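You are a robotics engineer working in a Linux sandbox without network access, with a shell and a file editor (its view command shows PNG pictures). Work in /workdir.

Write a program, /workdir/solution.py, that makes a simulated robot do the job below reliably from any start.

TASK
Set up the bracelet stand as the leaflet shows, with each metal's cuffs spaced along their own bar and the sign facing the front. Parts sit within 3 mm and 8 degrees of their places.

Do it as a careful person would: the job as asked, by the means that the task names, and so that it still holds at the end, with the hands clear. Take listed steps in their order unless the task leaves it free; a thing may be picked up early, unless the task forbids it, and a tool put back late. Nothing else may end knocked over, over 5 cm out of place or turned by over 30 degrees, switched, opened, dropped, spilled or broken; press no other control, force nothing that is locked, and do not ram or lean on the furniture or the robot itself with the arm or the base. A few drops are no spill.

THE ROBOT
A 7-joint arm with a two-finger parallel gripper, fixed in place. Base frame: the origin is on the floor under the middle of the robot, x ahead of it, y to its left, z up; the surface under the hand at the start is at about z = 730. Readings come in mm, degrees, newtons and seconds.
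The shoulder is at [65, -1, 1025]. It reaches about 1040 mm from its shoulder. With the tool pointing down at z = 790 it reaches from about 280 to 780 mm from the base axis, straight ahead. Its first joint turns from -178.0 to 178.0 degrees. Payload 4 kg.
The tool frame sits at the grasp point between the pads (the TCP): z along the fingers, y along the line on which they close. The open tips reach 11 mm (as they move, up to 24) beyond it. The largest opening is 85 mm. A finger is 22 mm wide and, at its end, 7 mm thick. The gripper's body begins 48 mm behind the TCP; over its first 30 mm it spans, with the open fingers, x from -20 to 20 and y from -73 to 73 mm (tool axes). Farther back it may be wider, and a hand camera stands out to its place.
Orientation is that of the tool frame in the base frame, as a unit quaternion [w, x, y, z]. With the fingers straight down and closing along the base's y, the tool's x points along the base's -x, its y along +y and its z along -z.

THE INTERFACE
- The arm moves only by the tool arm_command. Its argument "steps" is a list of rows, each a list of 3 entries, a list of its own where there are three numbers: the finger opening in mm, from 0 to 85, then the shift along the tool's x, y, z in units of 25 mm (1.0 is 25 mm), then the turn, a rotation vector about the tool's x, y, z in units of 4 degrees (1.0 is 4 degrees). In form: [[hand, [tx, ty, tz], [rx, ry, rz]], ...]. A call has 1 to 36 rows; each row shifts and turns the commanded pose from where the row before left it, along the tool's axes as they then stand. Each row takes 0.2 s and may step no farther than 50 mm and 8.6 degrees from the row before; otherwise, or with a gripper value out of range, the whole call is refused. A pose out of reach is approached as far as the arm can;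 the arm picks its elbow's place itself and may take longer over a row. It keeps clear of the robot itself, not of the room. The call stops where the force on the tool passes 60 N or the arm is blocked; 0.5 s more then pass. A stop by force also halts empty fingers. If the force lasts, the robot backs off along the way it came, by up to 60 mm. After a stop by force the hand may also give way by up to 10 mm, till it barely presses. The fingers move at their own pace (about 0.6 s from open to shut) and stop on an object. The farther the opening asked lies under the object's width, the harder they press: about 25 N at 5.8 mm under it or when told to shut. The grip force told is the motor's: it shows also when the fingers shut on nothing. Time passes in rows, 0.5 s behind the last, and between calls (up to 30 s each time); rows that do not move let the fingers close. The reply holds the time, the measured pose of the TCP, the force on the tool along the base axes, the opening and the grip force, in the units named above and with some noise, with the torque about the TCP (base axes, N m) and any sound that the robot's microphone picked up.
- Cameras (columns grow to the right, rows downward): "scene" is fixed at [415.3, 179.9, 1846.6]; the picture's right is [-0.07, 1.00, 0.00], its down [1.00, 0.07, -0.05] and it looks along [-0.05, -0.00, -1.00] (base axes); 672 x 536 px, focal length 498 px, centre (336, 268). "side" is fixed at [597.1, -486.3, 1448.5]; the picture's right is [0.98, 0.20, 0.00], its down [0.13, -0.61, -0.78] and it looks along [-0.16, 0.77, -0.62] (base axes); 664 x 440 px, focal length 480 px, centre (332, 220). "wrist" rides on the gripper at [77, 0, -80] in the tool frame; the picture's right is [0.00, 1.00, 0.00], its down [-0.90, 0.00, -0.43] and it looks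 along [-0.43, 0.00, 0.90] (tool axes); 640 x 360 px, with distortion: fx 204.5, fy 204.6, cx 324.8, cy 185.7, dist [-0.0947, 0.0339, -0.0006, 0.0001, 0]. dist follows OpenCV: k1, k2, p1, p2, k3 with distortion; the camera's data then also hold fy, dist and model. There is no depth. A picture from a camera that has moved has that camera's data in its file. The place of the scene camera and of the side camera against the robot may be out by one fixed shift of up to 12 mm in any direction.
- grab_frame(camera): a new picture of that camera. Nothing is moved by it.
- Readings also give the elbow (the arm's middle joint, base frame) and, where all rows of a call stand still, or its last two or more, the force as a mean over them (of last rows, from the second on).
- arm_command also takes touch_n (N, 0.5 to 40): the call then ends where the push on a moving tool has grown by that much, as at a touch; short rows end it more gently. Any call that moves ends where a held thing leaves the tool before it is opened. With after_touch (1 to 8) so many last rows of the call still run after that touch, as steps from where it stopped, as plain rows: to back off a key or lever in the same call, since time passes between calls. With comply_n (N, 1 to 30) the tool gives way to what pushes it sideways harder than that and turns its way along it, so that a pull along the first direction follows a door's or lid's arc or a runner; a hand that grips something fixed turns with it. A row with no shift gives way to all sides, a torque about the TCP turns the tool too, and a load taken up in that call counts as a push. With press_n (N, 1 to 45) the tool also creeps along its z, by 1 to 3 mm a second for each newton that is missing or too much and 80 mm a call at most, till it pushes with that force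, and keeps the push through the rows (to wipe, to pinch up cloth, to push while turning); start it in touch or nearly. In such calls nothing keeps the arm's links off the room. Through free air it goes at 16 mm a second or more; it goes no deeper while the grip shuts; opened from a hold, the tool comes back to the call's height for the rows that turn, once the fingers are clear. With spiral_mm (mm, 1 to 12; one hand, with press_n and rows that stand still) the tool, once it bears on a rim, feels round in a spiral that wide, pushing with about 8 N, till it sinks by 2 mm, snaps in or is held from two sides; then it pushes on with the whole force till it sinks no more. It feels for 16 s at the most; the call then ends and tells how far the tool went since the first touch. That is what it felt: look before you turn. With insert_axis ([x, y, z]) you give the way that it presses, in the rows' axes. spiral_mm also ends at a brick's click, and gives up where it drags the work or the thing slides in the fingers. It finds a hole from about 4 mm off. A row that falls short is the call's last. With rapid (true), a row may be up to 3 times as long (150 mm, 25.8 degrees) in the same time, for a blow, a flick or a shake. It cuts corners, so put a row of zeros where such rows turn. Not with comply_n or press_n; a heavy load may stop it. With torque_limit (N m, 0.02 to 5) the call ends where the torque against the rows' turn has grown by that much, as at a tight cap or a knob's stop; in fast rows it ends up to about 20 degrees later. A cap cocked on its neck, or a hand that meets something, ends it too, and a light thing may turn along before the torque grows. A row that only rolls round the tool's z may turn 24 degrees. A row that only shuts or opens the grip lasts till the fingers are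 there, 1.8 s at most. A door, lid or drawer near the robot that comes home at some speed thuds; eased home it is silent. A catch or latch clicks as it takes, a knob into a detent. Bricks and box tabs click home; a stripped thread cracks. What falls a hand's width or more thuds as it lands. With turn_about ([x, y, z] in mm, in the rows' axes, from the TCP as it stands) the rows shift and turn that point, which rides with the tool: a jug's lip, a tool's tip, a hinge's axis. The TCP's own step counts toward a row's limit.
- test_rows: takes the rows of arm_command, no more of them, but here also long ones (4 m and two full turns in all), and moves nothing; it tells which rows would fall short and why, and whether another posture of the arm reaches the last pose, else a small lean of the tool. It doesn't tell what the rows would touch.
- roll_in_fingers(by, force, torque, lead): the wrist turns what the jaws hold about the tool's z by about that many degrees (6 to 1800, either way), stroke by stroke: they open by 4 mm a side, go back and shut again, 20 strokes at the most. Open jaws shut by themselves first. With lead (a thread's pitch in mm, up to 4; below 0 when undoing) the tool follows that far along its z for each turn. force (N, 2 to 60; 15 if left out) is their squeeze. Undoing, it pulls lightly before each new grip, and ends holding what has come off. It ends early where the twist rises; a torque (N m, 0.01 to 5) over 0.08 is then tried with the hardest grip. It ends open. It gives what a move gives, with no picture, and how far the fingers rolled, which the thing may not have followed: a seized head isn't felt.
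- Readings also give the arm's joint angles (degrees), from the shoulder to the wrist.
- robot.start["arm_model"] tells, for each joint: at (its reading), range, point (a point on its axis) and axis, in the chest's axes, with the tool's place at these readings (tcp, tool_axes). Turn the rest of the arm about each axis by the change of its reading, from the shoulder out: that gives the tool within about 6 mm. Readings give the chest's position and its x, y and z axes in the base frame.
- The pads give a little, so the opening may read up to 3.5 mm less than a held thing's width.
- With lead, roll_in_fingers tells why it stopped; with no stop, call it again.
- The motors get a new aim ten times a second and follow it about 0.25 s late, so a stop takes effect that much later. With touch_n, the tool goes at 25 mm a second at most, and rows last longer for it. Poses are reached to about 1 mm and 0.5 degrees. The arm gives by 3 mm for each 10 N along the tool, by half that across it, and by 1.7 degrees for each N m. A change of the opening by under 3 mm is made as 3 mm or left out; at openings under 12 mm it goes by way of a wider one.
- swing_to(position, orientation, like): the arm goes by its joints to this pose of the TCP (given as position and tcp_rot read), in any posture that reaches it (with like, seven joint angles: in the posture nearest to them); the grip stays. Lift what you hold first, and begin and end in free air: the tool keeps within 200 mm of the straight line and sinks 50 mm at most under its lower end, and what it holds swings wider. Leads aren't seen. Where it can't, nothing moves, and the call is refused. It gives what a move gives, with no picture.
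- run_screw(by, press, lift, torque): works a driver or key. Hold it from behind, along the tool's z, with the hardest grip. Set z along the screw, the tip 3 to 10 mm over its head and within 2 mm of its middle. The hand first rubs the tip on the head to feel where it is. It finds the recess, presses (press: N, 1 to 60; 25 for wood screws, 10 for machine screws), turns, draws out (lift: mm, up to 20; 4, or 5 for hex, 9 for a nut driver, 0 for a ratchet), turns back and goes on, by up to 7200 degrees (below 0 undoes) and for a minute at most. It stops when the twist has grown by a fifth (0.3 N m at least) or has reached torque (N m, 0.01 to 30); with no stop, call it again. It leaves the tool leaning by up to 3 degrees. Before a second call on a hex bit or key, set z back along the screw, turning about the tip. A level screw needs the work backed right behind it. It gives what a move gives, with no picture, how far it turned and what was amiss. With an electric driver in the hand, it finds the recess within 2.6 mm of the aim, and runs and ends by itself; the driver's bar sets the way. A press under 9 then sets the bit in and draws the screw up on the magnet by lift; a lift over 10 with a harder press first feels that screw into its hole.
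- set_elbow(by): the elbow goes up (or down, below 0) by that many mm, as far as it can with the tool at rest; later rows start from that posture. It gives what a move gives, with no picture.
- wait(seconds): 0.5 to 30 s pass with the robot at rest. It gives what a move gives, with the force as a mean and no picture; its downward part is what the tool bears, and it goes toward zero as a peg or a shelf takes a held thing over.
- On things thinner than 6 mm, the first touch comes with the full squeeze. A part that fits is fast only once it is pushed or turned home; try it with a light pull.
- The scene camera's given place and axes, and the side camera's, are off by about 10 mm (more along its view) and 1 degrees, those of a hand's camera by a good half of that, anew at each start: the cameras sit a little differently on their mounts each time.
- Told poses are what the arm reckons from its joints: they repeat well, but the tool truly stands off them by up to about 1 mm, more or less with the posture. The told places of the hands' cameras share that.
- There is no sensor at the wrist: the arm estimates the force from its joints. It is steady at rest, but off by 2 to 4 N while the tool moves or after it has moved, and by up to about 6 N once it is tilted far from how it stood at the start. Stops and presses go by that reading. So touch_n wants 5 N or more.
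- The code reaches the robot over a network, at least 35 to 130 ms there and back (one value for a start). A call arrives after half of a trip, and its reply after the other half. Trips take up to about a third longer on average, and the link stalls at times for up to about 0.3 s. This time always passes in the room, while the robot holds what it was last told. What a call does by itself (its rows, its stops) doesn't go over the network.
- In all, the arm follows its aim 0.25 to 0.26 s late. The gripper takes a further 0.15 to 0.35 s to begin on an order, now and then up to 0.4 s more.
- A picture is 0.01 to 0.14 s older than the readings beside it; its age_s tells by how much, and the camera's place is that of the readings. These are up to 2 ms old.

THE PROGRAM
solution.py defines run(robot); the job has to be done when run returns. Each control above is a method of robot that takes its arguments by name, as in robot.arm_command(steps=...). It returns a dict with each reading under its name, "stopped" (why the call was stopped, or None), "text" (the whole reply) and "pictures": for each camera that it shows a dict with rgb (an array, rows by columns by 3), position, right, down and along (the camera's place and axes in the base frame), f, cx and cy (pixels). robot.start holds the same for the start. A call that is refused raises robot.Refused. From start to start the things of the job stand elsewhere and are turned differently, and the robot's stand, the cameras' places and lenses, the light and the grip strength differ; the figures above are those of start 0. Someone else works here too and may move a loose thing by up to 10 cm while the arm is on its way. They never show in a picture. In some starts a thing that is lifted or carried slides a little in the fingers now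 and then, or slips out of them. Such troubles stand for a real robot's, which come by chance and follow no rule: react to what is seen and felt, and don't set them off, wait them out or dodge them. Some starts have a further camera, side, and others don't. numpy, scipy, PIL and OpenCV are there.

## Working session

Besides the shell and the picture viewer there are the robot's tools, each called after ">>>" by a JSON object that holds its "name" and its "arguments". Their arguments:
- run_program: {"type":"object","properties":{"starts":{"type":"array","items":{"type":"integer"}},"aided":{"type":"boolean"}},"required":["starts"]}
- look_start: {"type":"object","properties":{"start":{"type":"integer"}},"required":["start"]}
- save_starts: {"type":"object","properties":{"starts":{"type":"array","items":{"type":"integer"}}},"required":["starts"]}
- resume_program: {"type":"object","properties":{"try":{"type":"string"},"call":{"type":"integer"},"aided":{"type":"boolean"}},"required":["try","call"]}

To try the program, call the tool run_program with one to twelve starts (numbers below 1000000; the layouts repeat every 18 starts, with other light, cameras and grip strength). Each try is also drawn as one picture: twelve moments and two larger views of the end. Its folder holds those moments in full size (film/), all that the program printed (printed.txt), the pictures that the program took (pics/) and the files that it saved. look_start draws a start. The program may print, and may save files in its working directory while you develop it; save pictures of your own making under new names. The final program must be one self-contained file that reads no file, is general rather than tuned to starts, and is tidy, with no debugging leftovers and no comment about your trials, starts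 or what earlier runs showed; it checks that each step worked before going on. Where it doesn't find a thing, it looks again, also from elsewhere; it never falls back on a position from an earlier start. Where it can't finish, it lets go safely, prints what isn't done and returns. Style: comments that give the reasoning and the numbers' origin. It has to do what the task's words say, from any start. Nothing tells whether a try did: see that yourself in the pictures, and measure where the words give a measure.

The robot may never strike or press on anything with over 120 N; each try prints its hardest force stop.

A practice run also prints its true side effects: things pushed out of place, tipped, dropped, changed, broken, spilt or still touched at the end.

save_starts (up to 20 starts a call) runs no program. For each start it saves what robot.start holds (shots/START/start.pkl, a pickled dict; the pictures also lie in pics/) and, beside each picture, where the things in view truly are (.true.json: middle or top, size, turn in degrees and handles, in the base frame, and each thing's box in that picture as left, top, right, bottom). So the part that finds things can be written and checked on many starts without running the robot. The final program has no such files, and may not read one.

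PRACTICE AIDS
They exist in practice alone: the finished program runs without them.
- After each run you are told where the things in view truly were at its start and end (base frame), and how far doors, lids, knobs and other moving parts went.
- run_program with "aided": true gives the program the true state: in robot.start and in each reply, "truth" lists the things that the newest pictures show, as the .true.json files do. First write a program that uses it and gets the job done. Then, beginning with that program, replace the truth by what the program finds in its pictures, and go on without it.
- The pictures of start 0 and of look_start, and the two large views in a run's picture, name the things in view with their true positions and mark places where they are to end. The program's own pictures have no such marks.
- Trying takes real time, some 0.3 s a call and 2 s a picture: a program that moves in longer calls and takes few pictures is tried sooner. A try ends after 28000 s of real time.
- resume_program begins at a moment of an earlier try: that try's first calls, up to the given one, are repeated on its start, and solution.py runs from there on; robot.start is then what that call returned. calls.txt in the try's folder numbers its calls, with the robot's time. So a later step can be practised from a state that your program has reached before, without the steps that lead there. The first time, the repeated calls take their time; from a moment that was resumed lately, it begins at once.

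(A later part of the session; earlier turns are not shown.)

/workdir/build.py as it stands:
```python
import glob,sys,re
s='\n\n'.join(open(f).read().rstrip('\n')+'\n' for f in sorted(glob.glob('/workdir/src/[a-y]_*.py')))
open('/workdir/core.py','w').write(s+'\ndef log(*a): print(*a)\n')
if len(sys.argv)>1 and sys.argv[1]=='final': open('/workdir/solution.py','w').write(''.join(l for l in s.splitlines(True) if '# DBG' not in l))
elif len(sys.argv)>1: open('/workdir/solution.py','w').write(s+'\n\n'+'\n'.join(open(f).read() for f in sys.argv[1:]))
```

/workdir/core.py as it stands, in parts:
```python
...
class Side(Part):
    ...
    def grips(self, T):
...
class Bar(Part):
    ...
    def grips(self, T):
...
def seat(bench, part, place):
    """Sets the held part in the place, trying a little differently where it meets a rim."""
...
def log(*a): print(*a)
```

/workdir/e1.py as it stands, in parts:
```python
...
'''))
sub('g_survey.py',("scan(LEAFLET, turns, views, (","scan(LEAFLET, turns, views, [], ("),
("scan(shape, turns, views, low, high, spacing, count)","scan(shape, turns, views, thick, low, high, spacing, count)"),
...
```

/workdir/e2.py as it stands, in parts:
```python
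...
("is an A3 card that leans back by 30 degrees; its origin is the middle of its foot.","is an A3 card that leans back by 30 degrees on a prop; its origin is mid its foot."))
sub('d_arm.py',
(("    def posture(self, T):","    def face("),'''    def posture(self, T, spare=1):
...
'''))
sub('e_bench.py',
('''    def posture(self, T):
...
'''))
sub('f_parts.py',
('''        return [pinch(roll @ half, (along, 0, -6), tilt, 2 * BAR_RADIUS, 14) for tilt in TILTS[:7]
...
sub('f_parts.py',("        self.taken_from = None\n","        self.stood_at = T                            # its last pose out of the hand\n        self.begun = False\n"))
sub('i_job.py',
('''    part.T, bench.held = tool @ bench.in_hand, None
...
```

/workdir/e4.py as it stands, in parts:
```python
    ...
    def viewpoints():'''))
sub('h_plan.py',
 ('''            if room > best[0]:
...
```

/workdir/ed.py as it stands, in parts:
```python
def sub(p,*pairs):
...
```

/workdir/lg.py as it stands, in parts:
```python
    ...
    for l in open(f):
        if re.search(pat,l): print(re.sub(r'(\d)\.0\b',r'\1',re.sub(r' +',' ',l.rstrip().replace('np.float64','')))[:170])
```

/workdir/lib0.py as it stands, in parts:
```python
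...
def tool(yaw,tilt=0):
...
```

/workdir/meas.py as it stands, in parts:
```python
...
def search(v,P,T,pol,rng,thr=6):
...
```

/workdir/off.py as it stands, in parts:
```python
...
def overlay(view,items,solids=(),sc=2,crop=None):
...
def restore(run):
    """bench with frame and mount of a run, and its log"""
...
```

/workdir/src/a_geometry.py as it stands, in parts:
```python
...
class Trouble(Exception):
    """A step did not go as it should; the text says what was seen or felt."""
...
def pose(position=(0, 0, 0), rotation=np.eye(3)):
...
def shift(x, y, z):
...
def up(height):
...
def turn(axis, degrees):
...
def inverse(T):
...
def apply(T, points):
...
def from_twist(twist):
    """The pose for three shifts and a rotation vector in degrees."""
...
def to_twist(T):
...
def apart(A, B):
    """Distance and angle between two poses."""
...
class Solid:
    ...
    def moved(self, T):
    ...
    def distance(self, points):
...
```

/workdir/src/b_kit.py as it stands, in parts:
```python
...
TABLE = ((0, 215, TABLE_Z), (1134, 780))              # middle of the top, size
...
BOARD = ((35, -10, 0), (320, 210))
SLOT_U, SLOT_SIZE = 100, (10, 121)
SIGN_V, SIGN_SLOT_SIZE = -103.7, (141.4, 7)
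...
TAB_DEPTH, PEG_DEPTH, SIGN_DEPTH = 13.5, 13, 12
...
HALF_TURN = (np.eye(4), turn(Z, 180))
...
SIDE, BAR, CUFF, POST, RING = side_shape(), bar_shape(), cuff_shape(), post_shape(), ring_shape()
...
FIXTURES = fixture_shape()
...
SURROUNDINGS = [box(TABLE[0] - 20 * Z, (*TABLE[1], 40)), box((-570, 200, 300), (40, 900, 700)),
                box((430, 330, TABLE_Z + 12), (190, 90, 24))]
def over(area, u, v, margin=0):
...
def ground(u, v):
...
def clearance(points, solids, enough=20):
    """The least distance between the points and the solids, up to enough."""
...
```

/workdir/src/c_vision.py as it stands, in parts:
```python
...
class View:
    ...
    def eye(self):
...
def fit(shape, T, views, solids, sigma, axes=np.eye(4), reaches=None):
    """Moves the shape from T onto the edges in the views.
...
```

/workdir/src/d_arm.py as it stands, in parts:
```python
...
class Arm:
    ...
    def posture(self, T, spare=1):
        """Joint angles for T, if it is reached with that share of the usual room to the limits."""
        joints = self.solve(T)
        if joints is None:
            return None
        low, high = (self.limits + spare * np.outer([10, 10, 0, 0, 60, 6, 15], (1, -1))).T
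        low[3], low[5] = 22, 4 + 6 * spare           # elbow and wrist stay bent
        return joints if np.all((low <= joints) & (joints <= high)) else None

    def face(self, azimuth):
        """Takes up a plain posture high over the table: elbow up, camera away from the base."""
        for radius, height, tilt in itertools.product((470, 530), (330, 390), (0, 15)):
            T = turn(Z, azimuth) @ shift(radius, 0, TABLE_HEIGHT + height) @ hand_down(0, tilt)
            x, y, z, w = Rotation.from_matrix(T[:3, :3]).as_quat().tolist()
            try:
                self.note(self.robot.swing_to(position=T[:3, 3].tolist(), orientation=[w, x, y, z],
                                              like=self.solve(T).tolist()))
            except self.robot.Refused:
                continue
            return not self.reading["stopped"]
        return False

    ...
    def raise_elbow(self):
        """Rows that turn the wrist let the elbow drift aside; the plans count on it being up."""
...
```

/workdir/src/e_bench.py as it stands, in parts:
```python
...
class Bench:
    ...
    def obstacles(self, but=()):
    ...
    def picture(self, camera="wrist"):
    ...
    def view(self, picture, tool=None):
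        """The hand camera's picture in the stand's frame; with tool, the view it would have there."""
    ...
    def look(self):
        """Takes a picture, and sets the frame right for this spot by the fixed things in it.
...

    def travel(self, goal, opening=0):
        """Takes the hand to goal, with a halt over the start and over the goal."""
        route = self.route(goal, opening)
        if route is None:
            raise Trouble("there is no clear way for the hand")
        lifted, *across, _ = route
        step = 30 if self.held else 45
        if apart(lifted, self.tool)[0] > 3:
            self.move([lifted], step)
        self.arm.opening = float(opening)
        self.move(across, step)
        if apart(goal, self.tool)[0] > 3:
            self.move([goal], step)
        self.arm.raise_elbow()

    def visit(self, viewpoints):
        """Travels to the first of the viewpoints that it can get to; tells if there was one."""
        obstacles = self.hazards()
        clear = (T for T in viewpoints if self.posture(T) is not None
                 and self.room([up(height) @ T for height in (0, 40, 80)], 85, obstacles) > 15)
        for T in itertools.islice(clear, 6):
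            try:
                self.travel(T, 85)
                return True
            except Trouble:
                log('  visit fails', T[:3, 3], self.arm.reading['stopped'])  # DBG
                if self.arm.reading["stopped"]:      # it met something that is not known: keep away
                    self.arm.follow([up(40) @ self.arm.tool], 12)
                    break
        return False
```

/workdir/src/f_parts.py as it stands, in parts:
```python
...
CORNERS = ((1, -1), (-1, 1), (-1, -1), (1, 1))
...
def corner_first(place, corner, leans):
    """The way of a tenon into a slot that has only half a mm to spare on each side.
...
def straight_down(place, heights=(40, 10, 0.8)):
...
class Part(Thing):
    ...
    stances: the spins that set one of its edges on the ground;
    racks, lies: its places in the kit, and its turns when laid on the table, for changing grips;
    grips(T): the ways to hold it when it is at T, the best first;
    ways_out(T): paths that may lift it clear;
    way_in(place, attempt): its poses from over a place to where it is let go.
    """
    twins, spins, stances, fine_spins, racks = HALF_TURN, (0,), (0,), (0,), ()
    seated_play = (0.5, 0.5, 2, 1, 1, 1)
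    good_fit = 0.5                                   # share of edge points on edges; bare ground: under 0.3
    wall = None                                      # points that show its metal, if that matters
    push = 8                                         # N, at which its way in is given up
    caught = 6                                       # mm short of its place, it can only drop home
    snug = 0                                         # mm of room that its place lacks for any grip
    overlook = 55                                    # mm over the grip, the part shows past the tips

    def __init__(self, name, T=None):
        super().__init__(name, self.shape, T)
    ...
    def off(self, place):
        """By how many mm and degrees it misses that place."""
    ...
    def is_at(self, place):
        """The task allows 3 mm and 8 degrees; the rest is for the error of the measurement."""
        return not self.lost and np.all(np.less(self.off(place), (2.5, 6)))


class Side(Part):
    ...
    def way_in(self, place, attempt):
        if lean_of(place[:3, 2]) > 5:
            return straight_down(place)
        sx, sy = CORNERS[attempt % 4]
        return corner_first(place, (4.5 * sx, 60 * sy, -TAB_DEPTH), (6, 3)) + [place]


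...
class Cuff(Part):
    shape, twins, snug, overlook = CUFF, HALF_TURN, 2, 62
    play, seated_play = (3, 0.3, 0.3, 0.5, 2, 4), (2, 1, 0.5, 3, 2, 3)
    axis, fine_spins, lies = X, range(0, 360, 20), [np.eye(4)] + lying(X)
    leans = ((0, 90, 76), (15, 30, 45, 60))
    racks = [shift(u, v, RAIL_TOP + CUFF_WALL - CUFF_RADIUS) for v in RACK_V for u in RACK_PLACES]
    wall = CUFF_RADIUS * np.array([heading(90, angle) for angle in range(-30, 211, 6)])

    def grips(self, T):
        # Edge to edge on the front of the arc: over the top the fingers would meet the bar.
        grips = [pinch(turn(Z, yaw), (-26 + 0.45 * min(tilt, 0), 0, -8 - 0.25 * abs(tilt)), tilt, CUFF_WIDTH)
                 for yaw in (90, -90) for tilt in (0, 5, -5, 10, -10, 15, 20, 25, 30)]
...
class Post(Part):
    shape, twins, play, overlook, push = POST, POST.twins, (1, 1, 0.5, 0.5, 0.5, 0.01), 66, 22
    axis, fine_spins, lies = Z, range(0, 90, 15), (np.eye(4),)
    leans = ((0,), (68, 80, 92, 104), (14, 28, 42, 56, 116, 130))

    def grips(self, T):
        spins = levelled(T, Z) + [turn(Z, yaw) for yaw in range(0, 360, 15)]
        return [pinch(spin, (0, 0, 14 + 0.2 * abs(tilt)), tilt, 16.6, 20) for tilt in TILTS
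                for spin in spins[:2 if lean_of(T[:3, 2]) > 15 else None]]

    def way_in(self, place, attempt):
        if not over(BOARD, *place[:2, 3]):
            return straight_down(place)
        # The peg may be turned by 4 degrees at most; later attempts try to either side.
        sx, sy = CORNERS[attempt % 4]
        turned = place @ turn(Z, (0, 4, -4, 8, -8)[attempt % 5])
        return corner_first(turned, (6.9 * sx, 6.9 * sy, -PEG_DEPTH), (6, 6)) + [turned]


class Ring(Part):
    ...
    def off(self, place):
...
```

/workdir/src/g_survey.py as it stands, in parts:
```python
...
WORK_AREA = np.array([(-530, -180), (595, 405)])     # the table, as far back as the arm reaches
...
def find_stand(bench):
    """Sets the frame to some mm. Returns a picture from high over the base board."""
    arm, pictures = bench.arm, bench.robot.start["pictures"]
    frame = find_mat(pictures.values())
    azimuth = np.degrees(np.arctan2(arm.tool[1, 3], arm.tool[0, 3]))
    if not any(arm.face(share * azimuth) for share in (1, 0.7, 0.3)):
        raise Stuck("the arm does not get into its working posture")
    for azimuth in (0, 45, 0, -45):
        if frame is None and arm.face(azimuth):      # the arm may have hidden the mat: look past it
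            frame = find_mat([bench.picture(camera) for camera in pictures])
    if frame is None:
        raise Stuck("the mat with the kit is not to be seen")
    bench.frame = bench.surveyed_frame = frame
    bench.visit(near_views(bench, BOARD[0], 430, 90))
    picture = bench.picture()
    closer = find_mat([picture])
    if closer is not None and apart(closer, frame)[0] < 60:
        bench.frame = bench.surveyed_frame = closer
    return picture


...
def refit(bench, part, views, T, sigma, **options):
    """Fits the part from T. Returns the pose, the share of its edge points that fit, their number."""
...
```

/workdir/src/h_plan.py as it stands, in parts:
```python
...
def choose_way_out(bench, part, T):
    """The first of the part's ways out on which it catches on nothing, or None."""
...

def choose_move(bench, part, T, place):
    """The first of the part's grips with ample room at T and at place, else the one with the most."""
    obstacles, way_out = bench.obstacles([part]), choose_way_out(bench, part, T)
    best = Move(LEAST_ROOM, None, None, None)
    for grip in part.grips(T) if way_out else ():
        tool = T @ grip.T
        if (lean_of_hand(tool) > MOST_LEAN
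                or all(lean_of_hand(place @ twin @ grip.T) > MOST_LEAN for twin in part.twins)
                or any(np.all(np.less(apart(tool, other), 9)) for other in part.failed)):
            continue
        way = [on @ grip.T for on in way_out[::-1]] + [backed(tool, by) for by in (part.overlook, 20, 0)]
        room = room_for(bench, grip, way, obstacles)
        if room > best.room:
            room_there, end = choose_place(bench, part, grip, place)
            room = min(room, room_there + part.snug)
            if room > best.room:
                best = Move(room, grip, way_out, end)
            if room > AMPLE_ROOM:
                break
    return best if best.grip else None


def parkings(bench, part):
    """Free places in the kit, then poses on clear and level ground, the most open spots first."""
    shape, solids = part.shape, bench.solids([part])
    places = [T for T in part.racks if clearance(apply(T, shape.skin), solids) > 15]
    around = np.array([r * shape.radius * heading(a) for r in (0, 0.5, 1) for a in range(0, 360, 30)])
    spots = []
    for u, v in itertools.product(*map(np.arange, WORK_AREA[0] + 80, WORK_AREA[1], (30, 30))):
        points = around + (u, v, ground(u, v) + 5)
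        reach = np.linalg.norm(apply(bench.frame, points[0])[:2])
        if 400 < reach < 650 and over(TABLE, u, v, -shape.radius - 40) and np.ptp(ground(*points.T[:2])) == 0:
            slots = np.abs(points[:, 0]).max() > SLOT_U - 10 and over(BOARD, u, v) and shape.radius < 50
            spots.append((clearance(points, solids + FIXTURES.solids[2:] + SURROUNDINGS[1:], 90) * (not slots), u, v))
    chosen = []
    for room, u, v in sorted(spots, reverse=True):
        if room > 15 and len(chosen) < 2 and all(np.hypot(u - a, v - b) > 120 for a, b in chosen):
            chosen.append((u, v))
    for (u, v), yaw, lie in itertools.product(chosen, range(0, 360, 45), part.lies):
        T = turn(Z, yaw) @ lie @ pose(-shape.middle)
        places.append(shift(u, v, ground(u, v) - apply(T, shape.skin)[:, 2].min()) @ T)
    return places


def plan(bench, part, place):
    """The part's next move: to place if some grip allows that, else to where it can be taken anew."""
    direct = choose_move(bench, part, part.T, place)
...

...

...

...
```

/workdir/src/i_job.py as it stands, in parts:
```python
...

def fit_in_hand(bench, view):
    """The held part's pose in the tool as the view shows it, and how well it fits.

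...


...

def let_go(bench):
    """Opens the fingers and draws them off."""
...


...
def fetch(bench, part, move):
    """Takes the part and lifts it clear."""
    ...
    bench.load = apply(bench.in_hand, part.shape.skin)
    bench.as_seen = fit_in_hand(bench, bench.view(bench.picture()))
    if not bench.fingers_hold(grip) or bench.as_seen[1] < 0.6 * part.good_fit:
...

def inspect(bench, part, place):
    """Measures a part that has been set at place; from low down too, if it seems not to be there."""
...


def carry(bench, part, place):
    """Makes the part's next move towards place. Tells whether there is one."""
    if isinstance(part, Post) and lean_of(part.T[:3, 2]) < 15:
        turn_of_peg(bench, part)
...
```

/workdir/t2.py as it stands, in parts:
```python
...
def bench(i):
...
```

View /workdir/runs/018_start1/film.png

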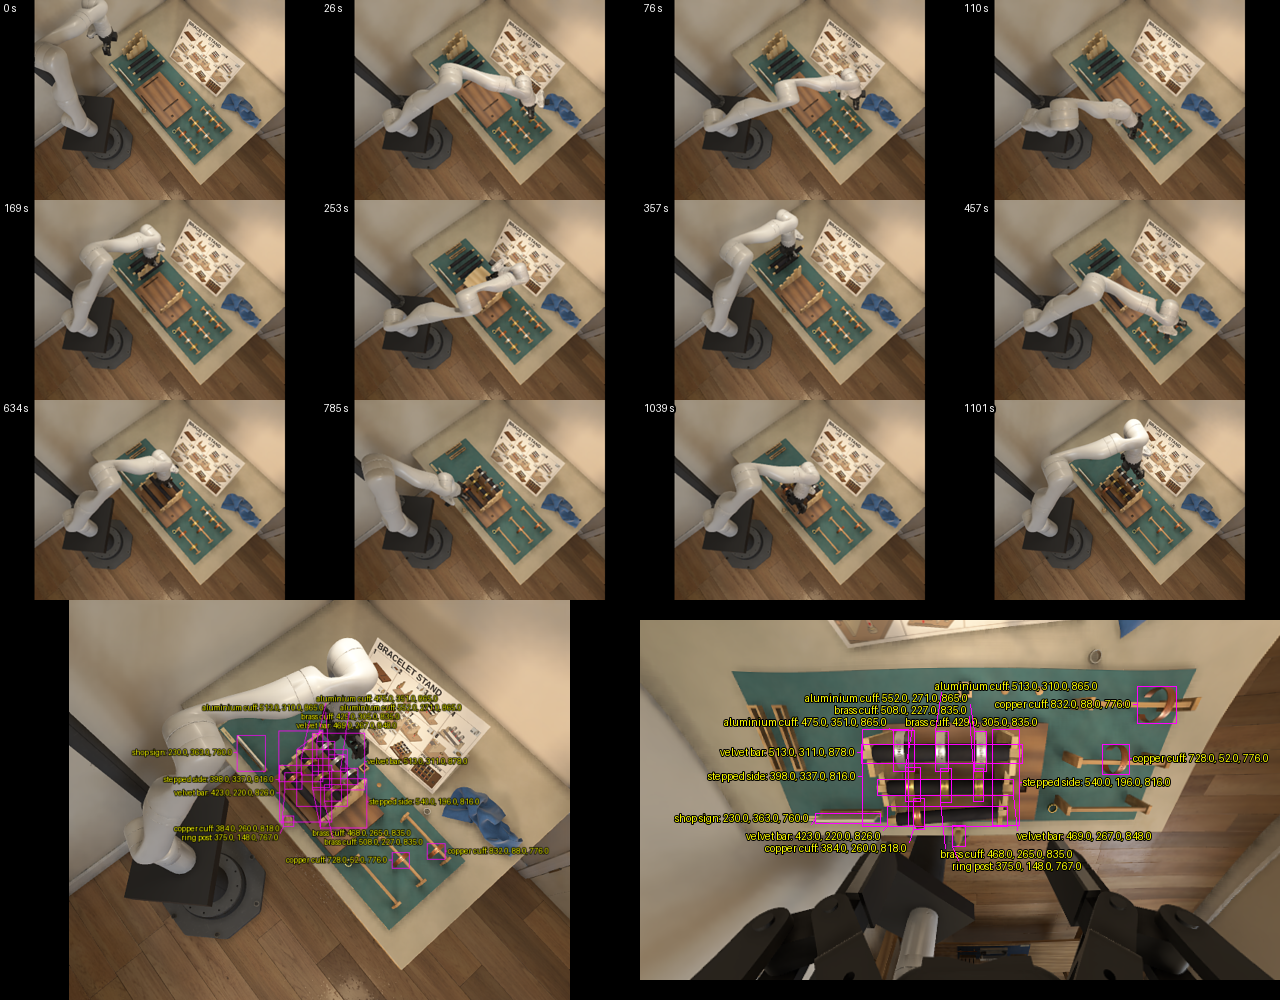

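```bash
cd /workdir && python3 - <<'EOF'
import glob,re,collections,numpy as np
S=collections.defaultdict(list); 
for f in sorted(glob.glob('runs/01[3-8]*/log.txt')):
    cur=None; out=[]; n=0
    for l in open(f):
        m=re.search(r'plan (.*?) -?\d',l)
        if m: cur=m.group(1).split()[-1]; n+=1
        if ' slid ' in l: out.append(f"{cur}#{n}"+re.sub(r' +',' ',l.split('slid')[1].strip()))
        if 'slipped' in l: out.append(f'SLIP {cur}#{n}')
        m=re.search(r'seat (\d)',l)
        if m and m.group(1)!='0': out.append(f'{cur}.{m.group(1)}')
        m=re.search(r'(\w+) at \[.*moved.*\] ([\d.]+)',l)
        if m: S['fetch '+m.group(1)].append(float(m.group(2)))
        m=re.search(r'inspect .*?(\w+) \[.*\] ([\d.]+)',l)
        if m: S['inspect '+m.group(1)].append(float(m.group(2)))
        m=re.search(r'in hand \[.*\] ([\d.]+)',l)
        if m and cur: S['hand '+cur].append(float(m.group(1)))
    if out: print(f[5:-8],' '.join(out)[:420])
for k,v in sorted(S.items()): print(k,len(v),np.sort(v)[:6].tolist(),np.median(v))
EOF
awk -F'[][]' '($2>388&&$2<407)' runs/018_start1/log.txt | cut -c1-170 | sed 's/  */ /g'
```

```text
013_start10 None.1 None.2 None.3 None.4 SLIP None#0 SLIP None#0
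014_start19 SLIP side#2
014_start22 post#15[ 1.61 0.07 -0.16 0.11 2.76 0.03] post.1 post#15[ 1.89 0.03 -0.46 0.07 -4.39 -0.01] post.2 post.3 post#15[ 1.97 -0.5 -0.29 -0.23 3.67 -0.1 ] post.4
014_start26 SLIP cuff#6
014_start30 bar#3[-1.49 0.04 -0.08 -0.01 3.34 0.08] bar#5[-0.99 0.06 -0.01 -0.03 2.52 -0.17] cuff#10[ 0.24 0.1 1.25 0.03 -0.75 0.04] cuff#13[ 0.93 0.1 1.19 0.05 -0.57 0.03] SLIP cuff#15 SLIP cuff#16
015_start31 bar#3[-0.48 -0.05 -2.05 0.05 3.64 -0.31] cuff#7[ 0.02 0.07 -2.85 -0.06 1.55 0.1 ] cuff#12[-0.72 -0.22 4.24 0.09 0.01 -0.24] cuff#14[ 0.12 0.08 -0.11 0.04 1.89 0.04]
015_start32 cuff#10[ 0.12 0.04 -0.15 0.04 1.81 0.05] post.1 post.2 post.3 post.4
015_start33 side#2[ 0.16 0.22 -2.86 0.27 1.41 0.1 ] side.1
015_start34 bar#3[ 0.05 -0. 0.04 0. 0.71 0.01] SLIP bar#5 cuff#7[-0.26 0.06 -2.7 0.02 -0.58 -0. ] cuff#8[-0.03 0.11 1.41 -0.02 -1.06 0.09] cuff#9[-0. -0. -2.25 -0.01 0.12 -0. ] cuff#11[-0.01 -0.02 0.44 0.01 2.75 0.04]
016_start35 side#1[-0.13 0.18 0.23 -1.33 -0.05 0.19] side#1[ 0.08 -0.34 -0.11 1.64 -0.04 -0.28] ring#17[-0.43 -0.05 -0.4 0.03 4.35 -0.01] ring#17[-1.33 -0.05 -1.17 0.03 4.27 -0.01]
016_start44 side#1[-0.41 -0.07 -0.32 -0.01 -0.85 -0.02]
016_start45 SLIP bar#5 cuff#9[ 0.19 0.03 -0.53 -0.02 1.58 0.08] cuff#15[ 0.15 -0.02 0.56 0.09 2.98 -0.05] cuff.1
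016_start48 SLIP side#1
017_start45 side#1[-1.26 -0.13 4.46 -0.03 0.8 -0.12] side.1 bar#5[ 0.12 0.02 0.11 0.01 1.26 -0.02] cuff#10[0.1 0.03 0.53 0.01 2.49 0.07] ring#18[ 1.33 -0.04 -4.91 0.01 -0.13 0. ]
017_start48 cuff#10[0.16 0.04 0.07 0.06 1.97 0.06] cuff#13[ 0.11 0.07 -0.35 -0.02 1.72 0.04]
018_start0 side#1[-0.01 -0.02 0.09 -0.91 -0.03 0.36] side#1[-2.1 -0.21 5.89 0.44 0.29 -0.18] side#1[-0.25 0.15 0.26 0.09 1.56 0.1 ] side.1 SLIP bar#3 bar.1 bar.2 bar.3 bar.4 bar#5[ 0.01 -0.04 0.52 -0. -0.85 0.09] bar.1 bar.2 bar.3 bar.4 SLIP bar#6
018_start1 SLIP side#2 side#3[-0.57 -0.26 -0.86 0.48 -0.04 -0.88] side.1 bar#6[-0.02 -0.08 -0.94 0.03 0.84 -0.08] SLIP bar#6 cuff.1 cuff.2 cuff.3 cuff.4
018_start5 side#1[-0.64 0.41 3.3 -1.71 0.28 0.04] side.1 side#1[ 0.18 0.57 -0.33 -0.69 -0.23 -0.07] side.2 side.3 side.4 bar#6[-0.32 -0.15 -1.77 0.04 2.63 -0.16] SLIP cuff#9 cuff#14[ 0.13 0.29 2.27 -0.07 0.79 0.23] SLIP post#17
018_start6 SLIP side#1 SLIP side#3
fetch 1 2 [0.35, 1.0] 0.675
fetch 6 15 [0.07, 0.22, 0.25, 0.28, 0.39, 0.4] 0.43
fetch 7 15 [0.71, 0.71, 0.78, 0.83, 0.87, 0.88] 0.9
fetch 8 22 [0.64, 0.65, 0.71, 0.85, 0.85, 0.87] 0.935
fetch 9 1 [0.9] 0.9
fetch bar 56 [0.28, 0.39, 0.83, 0.84, 0.85, 0.86] 0.9
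fetch cuff 133 [0.8, 0.8, 0.8, 0.82, 0.83, 0.85] 0.98
fetch post 13 [0.26, 0.6, 0.75, 0.78, 0.79, 0.79] 0.87
fetch ring 18 [0.47, 0.52, 0.57, 0.59, 0.65, 0.66] 0.74
fetch side 40 [0.78, 0.81, 0.84, 0.85, 0.85, 0.86] 0.91
fetch sign 6 [1.0, 1.0, 1.0, 1.0, 1.0, 1.0] 1.0
hand bar 151 [0.71, 0.72, 0.72, 0.73, 0.73, 0.74] 0.88
hand cuff 377 [0.2, 0.37, 0.38, 0.4, 0.4, 0.44] 0.89
hand post 41 [0.36, 0.44, 0.48, 0.5, 0.54, 0.54] 0.69
hand ring 49 [0.0, 0.48, 0.51, 0.51, 0.54, 0.55] 0.7
hand side 113 [0.59, 0.61, 0.64, 0.66, 0.68, 0.69] 0.87
hand sign 18 [0.79, 0.79, 0.81, 0.87, 0.89, 0.9] 0.965
inspect bar 48 [0.8, 0.83, 0.86, 0.86, 0.86, 0.86] 0.93
inspect cuff 135 [0.71, 0.72, 0.72, 0.72, 0.73, 0.74] 0.94
inspect post 20 [0.53, 0.66, 0.72, 0.72, 0.74, 0.75] 0.775
inspect ring 32 [0.4, 0.4, 0.42, 0.42, 0.42, 0.43] 0.57
inspect side 34 [0.82, 0.83, 0.85, 0.86, 0.87, 0.87] 0.91
inspect sign 6 [1.0, 1.0, 1.0, 1.0, 1.0, 1.0] 1.0
[391] copper cuff at [286.98 -69.94 16.77 0.09 0.16 -0.13] moved [ 0.89 0. -0.05 -0. 0.8 0.75] 1.0
[393] down False [-0.21 0.35 0.36 -0.18 -0.11 -0. ] [-1.4, 1.7, 1.3] [-14.1, 47.8, -19.0, 88.3, 15.0, 43.2, 35.6]
[395] in hand [ 0.04 0.01 -0.92 0.13 -0.24 -0.2 ] 0.68 44 12.8
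[397] in hand [ 0.06 -0.02 -0.98 0.12 0.02 -0.2 ] 0.68 44 12.8
[401] in hand [ 0.04 0.01 -0.66 0.12 0.01 -0.19] 0.68 44 12.8
[403] seat 0 False [ 1.09 -0.08 0.05] [-1.5, -0.6, -0.2] [24.4, 29.7, -18.1, 119.5, 18.7, 28.3, -11.1]
[406] inspect copper cuff [ 0.68 -2.48 0.09 -0.09 0.93 0.82] 0.88 65 774.2
```

```bash
cd /workdir && awk -F'[][]' '($2>50&&$2<75)' runs/018_start0/log.txt | cut -c1-150 | sed 's/  */ /g'; cat > t33.py <<'EOF'
from off import *
b,lg,at=restore('018_start0'); b.things=b.things[1:]
side=Side('s',shift(-329,70,-4.5)); 
ks=[57,59,62,68]
v=at(57); tool=b.tool
g=min(side.grips(side.T)[:30],key=lambda g: apart(side.T@g.T,tool)[1]); H=inverse(g.T); print(apart(side.T@g.T,tool))
ims=[]
for k in ks:
    v=at(k); tool=b.tool
    ax=lambda H: inverse(H)
    if k==57:
        T,s,n=fit(SIDE,tool@H,[v],[],(0.4,0.3,3,0.3,0.4,0.3),inverse(H)); H0=inverse(tool)@T; print(to_twist(H0@inverse(H)),s,n)
    else:
        res=[]
        for dz in (0,3,6,9):
          for r in (-4,0,4):
            H1=up(dz)@turn(Y,r)@H0
            T,s,n=fit(SIDE,tool@H1,[v],[],(0.3,0.01,2,0.01,3,0.01),inverse(H1),(3,2,1.5)); res.append((round(s,2),to_twist(inverse(tool)@T@inverse(H0))[[0,2,4]].round(1).tolist(),T))
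        res.sort(key=lambda r:-r[0]); print(k,[r[:2] for r in res[:7]]); T=res[0][2]
    im=overlay(v,[(SIDE,T)],sc=3); ims.append(im[:900,975-160:975+160])
cv2.imwrite('v/pic.png',np.hstack(ims))
EOF
OMP_NUM_THREADS=1 python3 t33.py | sed 's/np.float64//g'
```

```text
[53] side at [-328.63 69.25 -5.19 -0.15 -0.08 -0.01] moved [ 0.69 -0.12 -0.02 -0.09 -0.1 0.08] 0.93
[55] down False [0.5 0.33 0.14 0.13 0.02 0.09] [-0.4, -0.6, 0.6] [108.7, 93.2, 122.3, 86.1, 80.1, -112.6, -162.0]
[57] in hand [-0.2 0.69 0.17 -0.01 0.11 0.03] 0.89 113 8.6
[59] in hand [-0.21 0.68 0.25 -0.92 0.08 0.39] 0.74 145 8.6
[59] slid [-0.01 -0.02 0.09 -0.91 -0.03 0.36]
[62] in hand [-2.3 0.48 6.05 0.43 0.4 -0.15] 0.83 144 8.6
[62] slid [-2.1 -0.21 5.89 0.44 0.29 -0.18]
[64] seat 0 False [ 0.95 -2.67 9.57] [-7.3, -6.6, 18.6] [71.2, 56.7, 87.8, 109.9, 111.2, -76.2, -97.9]
[68] in hand [-0.46 0.84 0.43 0.08 1.67 0.13] 0.9 118 8.6
[68] slid [-0.25 0.15 0.26 0.09 1.56 0.1 ]
[70] seat 1 False [-0.29 0.21 0.47] [0.1, -0.7, -1.2] [68.4, 49.1, 75.5, 108.3, 118.8, -65.5, -104.6]
[73] inspect side [ 0.23 0.16 0.33 -0.01 0.15 0.08] 0.91 184 154.4
[73] plan side 4.9 9 1 [-100. 0. 0. 0. 0. 0.]
((0.7011201049558549), (0.22856883999659314))
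[-0.03  0.75  0.27 -0.46  0.08  0.1 ] 0.8445945945945946 148
59 [((0.7), [-0.1, 0.2, -0.1]), ((0.63), [0.1, 1.2, 0.9]), ((0.57), [0.2, 0.5, -1.3]), ((0.56), [0.3, 0.9, -0.7]), ((0.55), [0.2, 2.5, 1.1]), ((0.53), [0.0, 0.5, -3.9]), ((0.46), [-0.1, -0.6, 3.2])]
62 [((0.8), [0.1, 5.9, 0.4]), ((0.77), [-0.4, 6.6, 3.0]), ((0.76), [0.3, 4.9, -1.6]), ((0.75), [-0.0, 1.5, -4.0]), ((0.74), [-0.1, 4.3, -1.1]), ((0.74), [0.0, 8.6, 4.8]), ((0.72), [0.1, 3.9, -2.3])]
68 [((0.76), [0.0, 6.1, -4.9]), ((0.75), [-0.3, 4.2, -0.3]), ((0.75), [-0.0, 6.0, 1.1]), ((0.75), [-0.0, 7.1, 0.4]), ((0.73), [-0.0, 2.7, -4.4]), ((0.73), [-0.2, 4.3, 2.4]), ((0.73), [0.1, 7.8, -3.7])]
```

View /workdir/v/pic.png

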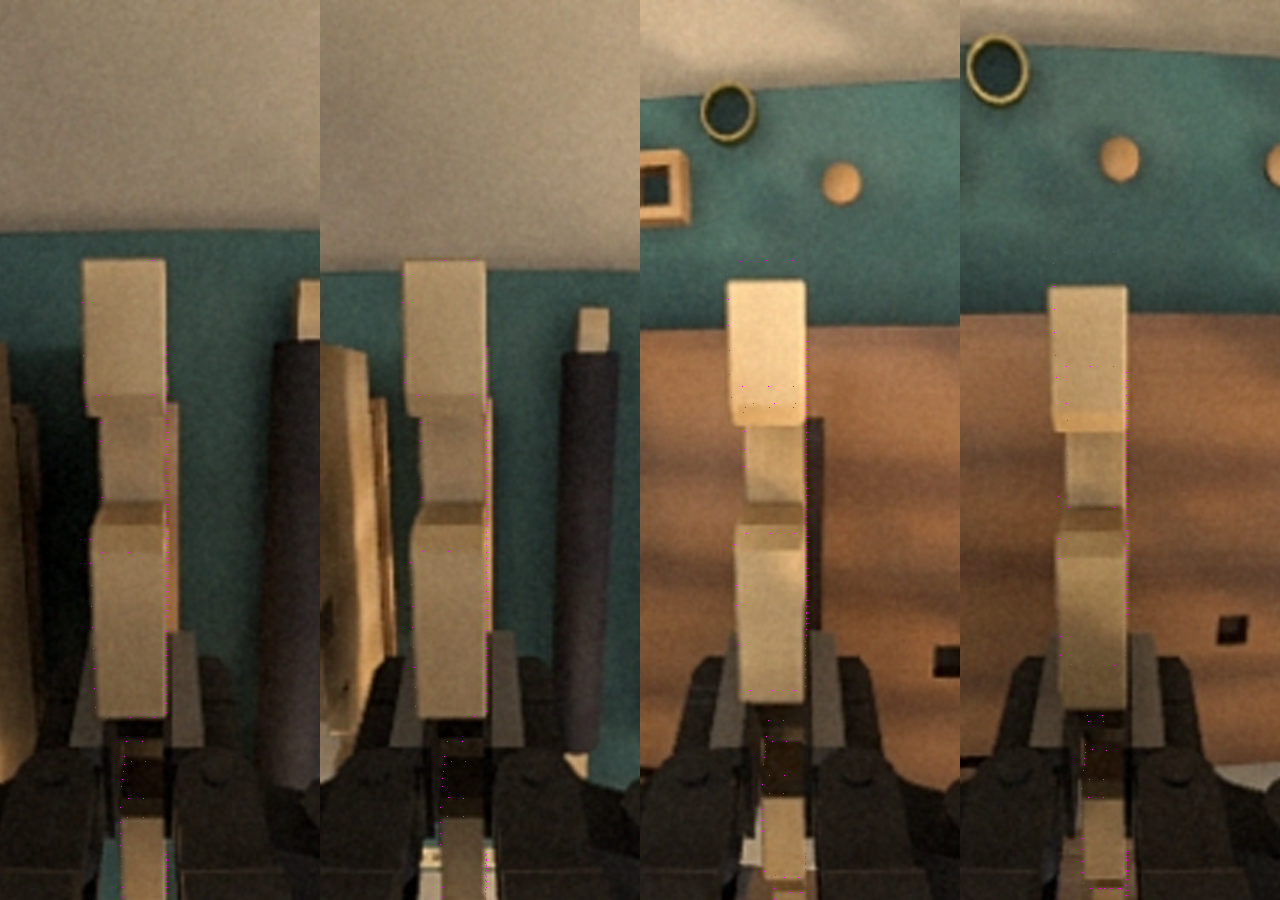

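```bash
cd /workdir && python3 - <<'EOF'
import glob,re,numpy as np
rows=[]
for f in sorted(glob.glob('runs/01[6-8]*/log.txt')):
    out=[];flip=1;seat=None;first=False;hand=[]
    for l in open(f):
        num=lambda s: np.array([float(x) for x in s.split()])
        if ' plan ' in l and 'cuff' in l:
            t=num(l.split('[')[-1].split(']')[0]); flip=-1 if abs(t[5])>90 else 1; first=True; hand=[]
        if 'in hand' in l: hand.append(num(l.split('[')[2].split(']')[0]))
        if ' seat ' in l: seat=num(l.split('[')[2].split(']')[0])
        if 'inspect' in l and 'cuff' in l and first:
            first=False; e=num(l.split('[')[2].split(']')[0]); out.append(f'{flip*e[1]:.1f}'+('f' if flip<0 else ''))
            rows.append([flip*e[1],e[3],seat[1],seat[2],hand[0][0],hand[0][2],hand[0][4],hand[-1][2]-hand[0][2],hand[-1][4]-hand[0][4],t[1]])
    print(f[5:-8],' '.join(out))
R=np.array(rows); print(len(R),R.mean(0).round(2),R.std(0).round(2)); print(np.corrcoef(R.T)[0].round(2))
EOF
```

```text
016_start35 -0.1 -0.9 -1.4 -0.8 -0.1 -0.2 -1.2 -1.0 -0.6
016_start44 -1.2 -0.8 -0.5f -0.8 -0.9 0.1 -0.1 -0.6 -0.4
016_start45 -0.8 -0.8 0.3 -1.1 0.8 -0.9 -1.9 -2.8 -0.1 -1.3
016_start48 
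017_start44 0.9 0.6 -0.2 -0.4 -0.6 -2.4 -0.6 -0.3 -0.3
017_start45 -0.4 -0.5 -2.3 0.1 0.1 -0.5 -0.3 -2.3 -0.0
017_start48 -0.4 -0.3 0.3 -0.6 -2.7 -0.3 0.3 0.5 0.5
018_start0 
018_start1 -2.9 0.4 -1.0 -1.1 -1.6 1.6 -1.5 -2.5
018_start5 -0.3 0.2 -0.4 -0.3 -0.1 -0.2 -1.8 -0.2 0.2
018_start6 
72 [-0.6   0.    0.11  0.39 -0.03 -0.62 -0.57  0.05  0.68  1.72] [ 0.89  0.14  0.46  0.54  0.06  0.55  0.86  0.53  0.62 50.59]
[ 1.    0.23 -0.14 -0.04 -0.02  0.14  0.04 -0.19  0.15  0.08]
```

```bash
cd /workdir && cat > e7.py <<'EOF'
from ed import sub
sub('d_arm.py',
 ('''np.outer([10, 10, 0, 0, 60, 6, 15], (1, -1))).T
        low[3], low[5] = 22, 4 + 6 * spare           # elbow and wrist stay bent
''','''np.outer([10, 10, 0, 4, 60, 6, 15], (1, -1))).T
        # Elbow and wrist stay bent: through a straight wrist the arm flips into another posture.
        low[3], low[5] = 22, 4 + spare * (6 + 0.2 * abs(joints[4]))
'''),
 ('''    def face(self, azimuth):''','''    def is_plain(self):
        joints = self.reading["joint angles"]
        return abs(joints[2]) < 45 and joints[5] > 0

    def azimuth(self):
        return np.degrees(np.arctan2(self.tool[1, 3], self.tool[0, 3]))

    def face(self, azimuth):'''))
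sub('e_bench.py',
 (('    def travel(self','    def visit('),'''    def straighten(self):
        """Rows leave the posture to the arm. If it has left the plain one, it takes that up again."""
        if not self.arm.is_plain():
            log('  straighten', self.arm.reading['joint angles'])  # DBG
            self.move([up(max(320 - self.tool[2, 3], 0)) @ self.tool], 30)
            self.arm.face(self.arm.azimuth())

    def travel(self, goal, opening=0):
        """Takes the hand to goal, with a halt over the start and over the goal."""
        for _ in range(2):
            self.straighten()
            route = self.route(goal, opening)
            if route is None:
                raise Trouble("there is no clear way for the hand")
            lifted, *across, _ = route
            step = 30 if self.held else 45
            if apart(lifted, self.tool)[0] > 3:
                self.move([lifted], step)
            self.arm.opening = float(opening)
            self.move(across, step)
            if apart(goal, self.tool)[0] > 3 and self.arm.is_plain():
                self.move([goal], step)
            self.arm.raise_elbow()
            if self.arm.is_plain() and apart(goal, self.tool)[0] < 8:
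                return
        raise Trouble("the arm does not get to where it is needed")

'''),
 ('if self.posture(T) is not None\n','if self.posture(T, spare=1.4) is not None\n'))
sub('g_survey.py',
 ('''    azimuth = np.degrees(np.arctan2(arm.tool[1, 3], arm.tool[0, 3]))
    if not any(arm.face(share * azimuth) for''','''    if not any(arm.face(share * arm.azimuth()) for'''))
sub('f_parts.py',
 ('good_fit = 0.5                                   # share of edge points on edges; bare ground: under 0.3',
  'good_fit = 0.62                                  # share of edge points on edges; 0.8 to 1 is usual'),
 ('CUFF, HALF_TURN, 2, 62\n','CUFF, HALF_TURN, 2, 62\n    good_fit = 0.5                                   # its edges fade where it mirrors the ground\n'),
 ('''    axis, fine_spins, lies = Z, range(0, 90, 15), (np.eye(4),)
''','''    axis, fine_spins, lies, good_fit = Z, range(0, 90, 15), (np.eye(4),), 0.5
'''),
 ('(2.5, 6)))','(2.3, 6)))'),
 ('''        sx, sy = CORNERS[attempt % 4]
        return corner_first(place, (4.5 * sx, 60 * sy, -TAB_DEPTH), (6, 3)) + [place]
''','''        # Seen edge-on, a swing between the pads hardly shows; later attempts allow for one.
        sx, sy = CORNERS[attempt % 4]
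        swung = place @ up(90) @ turn(X, (0, 2, -2, 4, -4)[attempt % 5]) @ up(-90)
        return corner_first(swung, (4.5 * sx, 60 * sy, -TAB_DEPTH), (6, 3)) + [swung]
'''))
sub('h_plan.py',
 (('def parkings(','def plan('),'''def parkings(bench, part):
    """Free places in the kit, then the most open spot of level ground for each way it can lie."""
    shape, solids = part.shape, bench.solids([part])
    places = [T for T in part.racks if clearance(apply(T, shape.skin), solids) > 15]
    u, v = np.meshgrid(*map(np.arange, *WORK_AREA, (10, 10)))
    level = ground(u, v).astype(np.float32)
    spots = np.c_[u.ravel(), v.ravel(), level.ravel() + 5]
    room = np.min([s.distance(spots) for s in solids + FIXTURES.solids[2:] + SURROUNDINGS[1:]], axis=0)
    room = np.float32(np.minimum(room, 90).reshape(u.shape) * over(TABLE, u, v, -30))
    if shape.radius < 50:                            # a small part could drop into a slot
        room *= ~over(BOARD, u, v) | ((abs(u) < SLOT_U - 15) & (v > SIGN_V + 15))
    reach = np.linalg.norm(apply(bench.frame, spots)[:, :2], axis=1).reshape(u.shape)
    for yaw, lie in itertools.product(range(0, 360, 45), part.lies):
        T = turn(Z, yaw) @ lie @ pose(-shape.middle)
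        skin, footprint = apply(T, shape.skin), np.zeros((25, 25), np.uint8)
        footprint[tuple(np.round(skin[:, 1::-1].T / 10).astype(int) + 12)] = 1
        free = cv2.erode(room, footprint, borderValue=0) * (reach > 380) * (reach < 680)
        free *= cv2.erode(level, footprint) == cv2.dilate(level, footprint)
        if free.max() > 12:
            places.append(pose(spots[free.argmax()]) @ up(-5 - skin[:, 2].min()) @ T)
    return places


'''),
 ('def choose_move(bench, part, T, place):','def choose_move(bench, part, T, place, way_out=None):'),
 ('''    obstacles, way_out = bench.obstacles([part]), choose_way_out(bench, part, T)
''','''    obstacles, way_out = bench.obstacles([part]), way_out or choose_way_out(bench, part, T)
'''))
sub('i_job.py',
 (('def fit_in_hand(','def let_go('),'''def fit_in_hand(bench, view, start):
    """The held part's pose in the tool as the view shows it, and how well it fits.

    Between the pads it can slide down, and swing if it is held beside its middle.
    """
    part, tool = bench.held, bench.tool
    at_pads = turn(Y, np.degrees(np.arctan2(-tool[2, 0], -tool[2, 2])))              # z points down
    lever = apply(inverse(at_pads) @ start, part.shape.middle)[0]
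    T, share, seen = refit(bench, part, [view], tool @ start,
                           (0.2, 0.3, 3, 0.3, 3 if abs(lever) > 8 else 0.4, 0.3),
                           axes=inverse(start) @ at_pads)
    log('  in hand', to_twist(inverse(tool) @ T @ inverse(bench.in_hand)), round(share, 2), seen, bench.arm.width)  # DBG
    return inverse(tool) @ T, share


def follow_slide(bench):
    """Compares the held part with how it looked when taken: the errors of the fit cancel in that."""
    view, (then, share_then), skin = bench.look(), bench.as_seen, bench.held.shape.skin
    now, share = fit_in_hand(bench, view, bench.in_hand)
    for drop in (5, 10):
        if share < 0.75 * share_then:
            lower = pose(-drop * bench.tool[2, :3]) @ bench.in_hand
            now, share = max((now, share), fit_in_hand(bench, view, lower), key=lambda fit: fit[1])
    if share < 0.5 * share_then:
        bench.load = np.vstack([apply(turn(Y, swing), bench.load) for swing in range(-90, 91, 30)])
        raise Trouble(f"the {bench.held.name} has shifted in the fingers")
    slide = from_twist(to_twist(now @ inverse(then)) * (1, 0, 1, 0, 1, 0))           # along the pads
    if np.linalg.norm(apply(slide @ then, skin) - apply(then, skin), axis=1).max() > 2:
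        log('  slid', to_twist(now @ inverse(then)))  # DBG
        bench.in_hand, bench.as_seen = slide @ bench.in_hand, (slide @ then, share_then)
        bench.load = apply(bench.in_hand, skin)


'''),
 ('fit_in_hand(bench, bench.view(bench.picture()))','fit_in_hand(bench, bench.view(bench.picture()), bench.in_hand)'),
 ('''def inspect(bench''','''def nudge(bench, cuff, place):
    """Shifts a cuff on its bar, if there is a grip for that: drawn off askew, it may lift the bar."""
    move = choose_move(bench, cuff, cuff.T, place, [up(2.5) @ cuff.T])
    if move:
        place = min((place @ twin for twin in cuff.twins), key=lambda twin: apart(twin, cuff.T)[1])
        log('plan nudge', cuff.name, round(move.room, 1), move.grip.width, to_twist(place))  # DBG
        fetch(bench, cuff, move)
        bench.move([T @ inverse(bench.in_hand) for T in straight_down(place, (2.5, 0.3))], 2, touch=8)
        let_go(bench)
        inspect(bench, cuff, place)
    return bool(move)


def inspect(bench'''),
 ('''    if isinstance(part, Post) and lean''','''    if isinstance(part, Cuff) and part.off(place)[0] < 15 and nudge(bench, part, place):
        return True
    if isinstance(part, Post) and lean'''))
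EOF
python3 e7.py && python3 build.py dbg.py x_drop.py x_run.py; export OMP_NUM_THREADS=1; cat t2.py | head -20; (python3 t6.py 0 1 2 3 4 5 6 7 8 > v/a.txt &  python3 t6.py 9 10 11 12 13 14 15 16 17 > v/b.txt; wait; cat v/a.txt v/b.txt)
```

```text
from core import *
import pickle,time,sys
from m4 import frame
class R: pass
def bench(i):
    r=R(); r.start=pickle.load(open(f'shots/{i}/start.pkl','rb')); b=Bench(r)
    o,yaw,T,M=frame(i); b.frame=b.surveyed_frame=shift(*o,757)@turn(Z,yaw); return b
def best(b,part,poses,obst):
    out=[]
    for g in part.grips():
        row=[]
        for t in part.twins:
            Ts=[P@t@g for P in poses]
            if Ts[0][2,2]>-0.6: continue
            if any(b.posture(T) is None for T in Ts): continue
            row.append(b.room([up(0)@T for T in Ts],part.opening,obst,spacing=4))
        out.append(round(max(row),1) if row else None)
    return out
if __name__=='__main__':
  for i in map(int,sys.argv[1:]):
0 s:4.8/10 s:4.9/0 b:4.7/0 b:4.7/0 b:4.7/0 c:4.5/0 c:4.5/0 c:4.5/0 c:4.5/0 c:4.5/0 c:4.5/0 c:4.5/0 c:4.5/0 c:4.4/0 p:4.1/0 r:4.7/0 r:4.9/0 sign:4.5/0 6
1 s:4.8/10 s:4.9/0 b:4.7/0 b:4.7/0 b:4.7/0 c:4.5/0 c:4.5/0 c:4.4/0 c:4.5/0 c:4.5/0 c:4.8/5 c:4.5/0 c:4.5/0 c:4.0/15 p:4.7/0 r:4.5/18 r:4.9/0 sign:4.6/0 10
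2 s:4.8/10 s:4.9/0 b:4.7/0 b:4.7/0 b:4.7/0 c:4.5/0 c:4.5/0 c:4.5/0 c:4.5/0 c:4.5/0 c:4.5/0 c:4.5/0 c:4.5/0 c:4.4/0 p:4.6/0 r:4.2/0 r:4.9/0 sign:4.5/0 5
3 s:4.8/10 s:4.8/10 b:4.7/0 b:4.7/0 b:4.7/0 c:4.5/0 c:4.5/0 c:4.9/5 c:4.5/0 c:4.5/0 c:4.8/10 c:4.5/0 c:4.5/0 c:4.8/15 p:4.8/0 r:4.8/10 r:4.7/10 sign:4.6/0 12
4 s:4.8/10 s:4.9/0 b:4.7/0 b:4.7/0 b:4.7/0 c:4.5/0 c:4.5/0 c:4.5/0 c:4.5/0 c:4.5/0 c:4.5/0 c:4.5/0 c:4.5/0 c:4.5/0 p:4.6/0 r:4.8/0 r:4.8/0 sign:4.5/0 8
5 s:4.7/10 s:4.9/0 b:4.8/0 b:4.8/0 b:4.7/0 c:4.4/0 c:4.4/0 c:4.4/0 c:4.4/0 c:4.4/0 c:4.4/0 c:4.4/0 c:4.4/0 c:4.7/10 p:4.8/0 r:4.7/0 r:4.9/0 sign:4.6/0 7
6 s:4.8/10 s:4.9/0 b:4.8/0 b:4.7/0 b:4.7/0 c:4.5/0 c:4.4/0 c:4.4/0 c:4.5/0 c:4.4/0 c:4.4/0 c:4.8/5 c:4.7/5 c:4.4/0 p:4.8/0 r:4.1/18 r:4.9/0 sign:4.4/4* 13
7 s:4.8/10 s:4.9/0 b:4.7/0 b:4.7/0 b:4.7/0 c:4.5/0 c:4.5/0 c:4.5/0 c:4.5/0 c:4.5/0 c:4.4/0 c:4.5/0 c:4.5/0 c:4.4/0 p:4.7/0 r:4.8/0 r:4.5/0 sign:4.5/0 6
8 s:4.8/10 s:4.9/0 b:4.8/0 b:4.7/0 b:4.7/0 c:4.5/0 c:4.4/0 c:4.4/0 c:4.5/0 c:4.4/0 c:4.8/5 c:4.4/0 c:4.4/0 c:3.9/15 p:4.2/0 r:4.9/18 r:4.3/34 sign:4.6/0 17
9 s:4.8/10 s:4.9/0 b:4.7/0 b:4.7/0 b:4.7/0 c:4.5/0 c:4.5/0 c:4.5/0 c:4.5/0 c:4.5/0 c:4.5/0 c:4.5/0 c:4.5/0 c:4.8/5 p:4.6/10 r:4.7/10 r:4.6/18 sign:4.5/0 6
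10 s:4.8/10 s:4.9/0 b:4.7/0 b:4.7/0 b:4.7/0 c:4.5/0 c:4.5/0 c:4.4/0 c:4.5/0 c:4.4/0 c:4.4/0 c:4.5/0 c:4.4/0 c:4.4/0 p:4.8/0 r:4.7/10 r:4.8/0 sign:4.5/0 6
11 s:4.7/10 s:4.9/0 b:4.8/0 b:4.8/0 b:4.8/0 c:4.4/0 c:4.4/0 c:4.4/0 c:4.4/0 c:4.4/0 c:4.3/0 c:4.4/0 c:4.3/0 c:4.7/5 p:4.4/0 r:4.7/0 r:4.3/18 sign:NONE 9
12 s:4.8/10 s:4.9/0 b:4.8/0 b:4.7/0 b:4.7/0 c:4.5/0 c:4.4/0 c:4.4/0 c:4.5/0 c:4.4/0 c:4.4/0 c:4.8/5 c:4.7/5 c:4.4/0 p:4.5/0 r:4.0/4 r:4.4/2 sign:4.4/4* 7
13 s:4.8/10 s:4.8/0 b:4.7/0 b:4.7/0 b:4.7/0 c:4.5/0 c:4.5/0 c:4.5/0 c:4.5/0 c:4.5/0 c:4.5/0 c:4.5/0 c:4.5/0 c:4.5/0 p:4.7/0 r:4.6/0 r:4.7/0 sign:4.5/0 4
14 s:4.8/10 s:4.8/0 b:4.7/0 b:4.7/0 b:4.7/0 c:4.5/0 c:4.5/0 c:4.5/0 c:4.5/0 c:4.5/0 c:4.5/0 c:4.4/0 c:4.5/0 c:4.5/0 p:4.7/0 r:4.6/0 r:4.8/0 sign:4.5/0 7
15 s:4.8/10 s:4.9/0 b:4.8/0 b:4.7/0 b:4.7/0 c:4.5/0 c:4.4/0 c:4.4/0 c:4.5/0 c:4.4/0 c:4.4/0 c:4.8/5 c:4.7/5 c:4.4/0 p:4.4/0 r:4.8/0 r:4.9/0 sign:4.4/4* 9
16 s:4.8/10 s:4.9/0 b:4.7/0 b:4.7/0 b:4.7/0 c:4.5/0 c:4.5/0 c:4.4/0 c:4.5/0 c:4.4/0 c:4.4/0 c:4.5/0 c:4.4/0 c:4.4/0 p:4.4/0 r:4.9/0 r:4.6/0 sign:4.5/0 7
17 s:4.8/10 s:4.9/0 b:4.7/0 b:4.7/0 b:4.7/0 c:4.5/0 c:4.5/0 c:4.4/0 c:4.5/0 c:4.4/0 c:4.4/0 c:4.5/0 c:4.4/0 c:4.4/0 p:4.5/0 r:4.6/0 r:4.3/51 sign:4.5/0 29
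```

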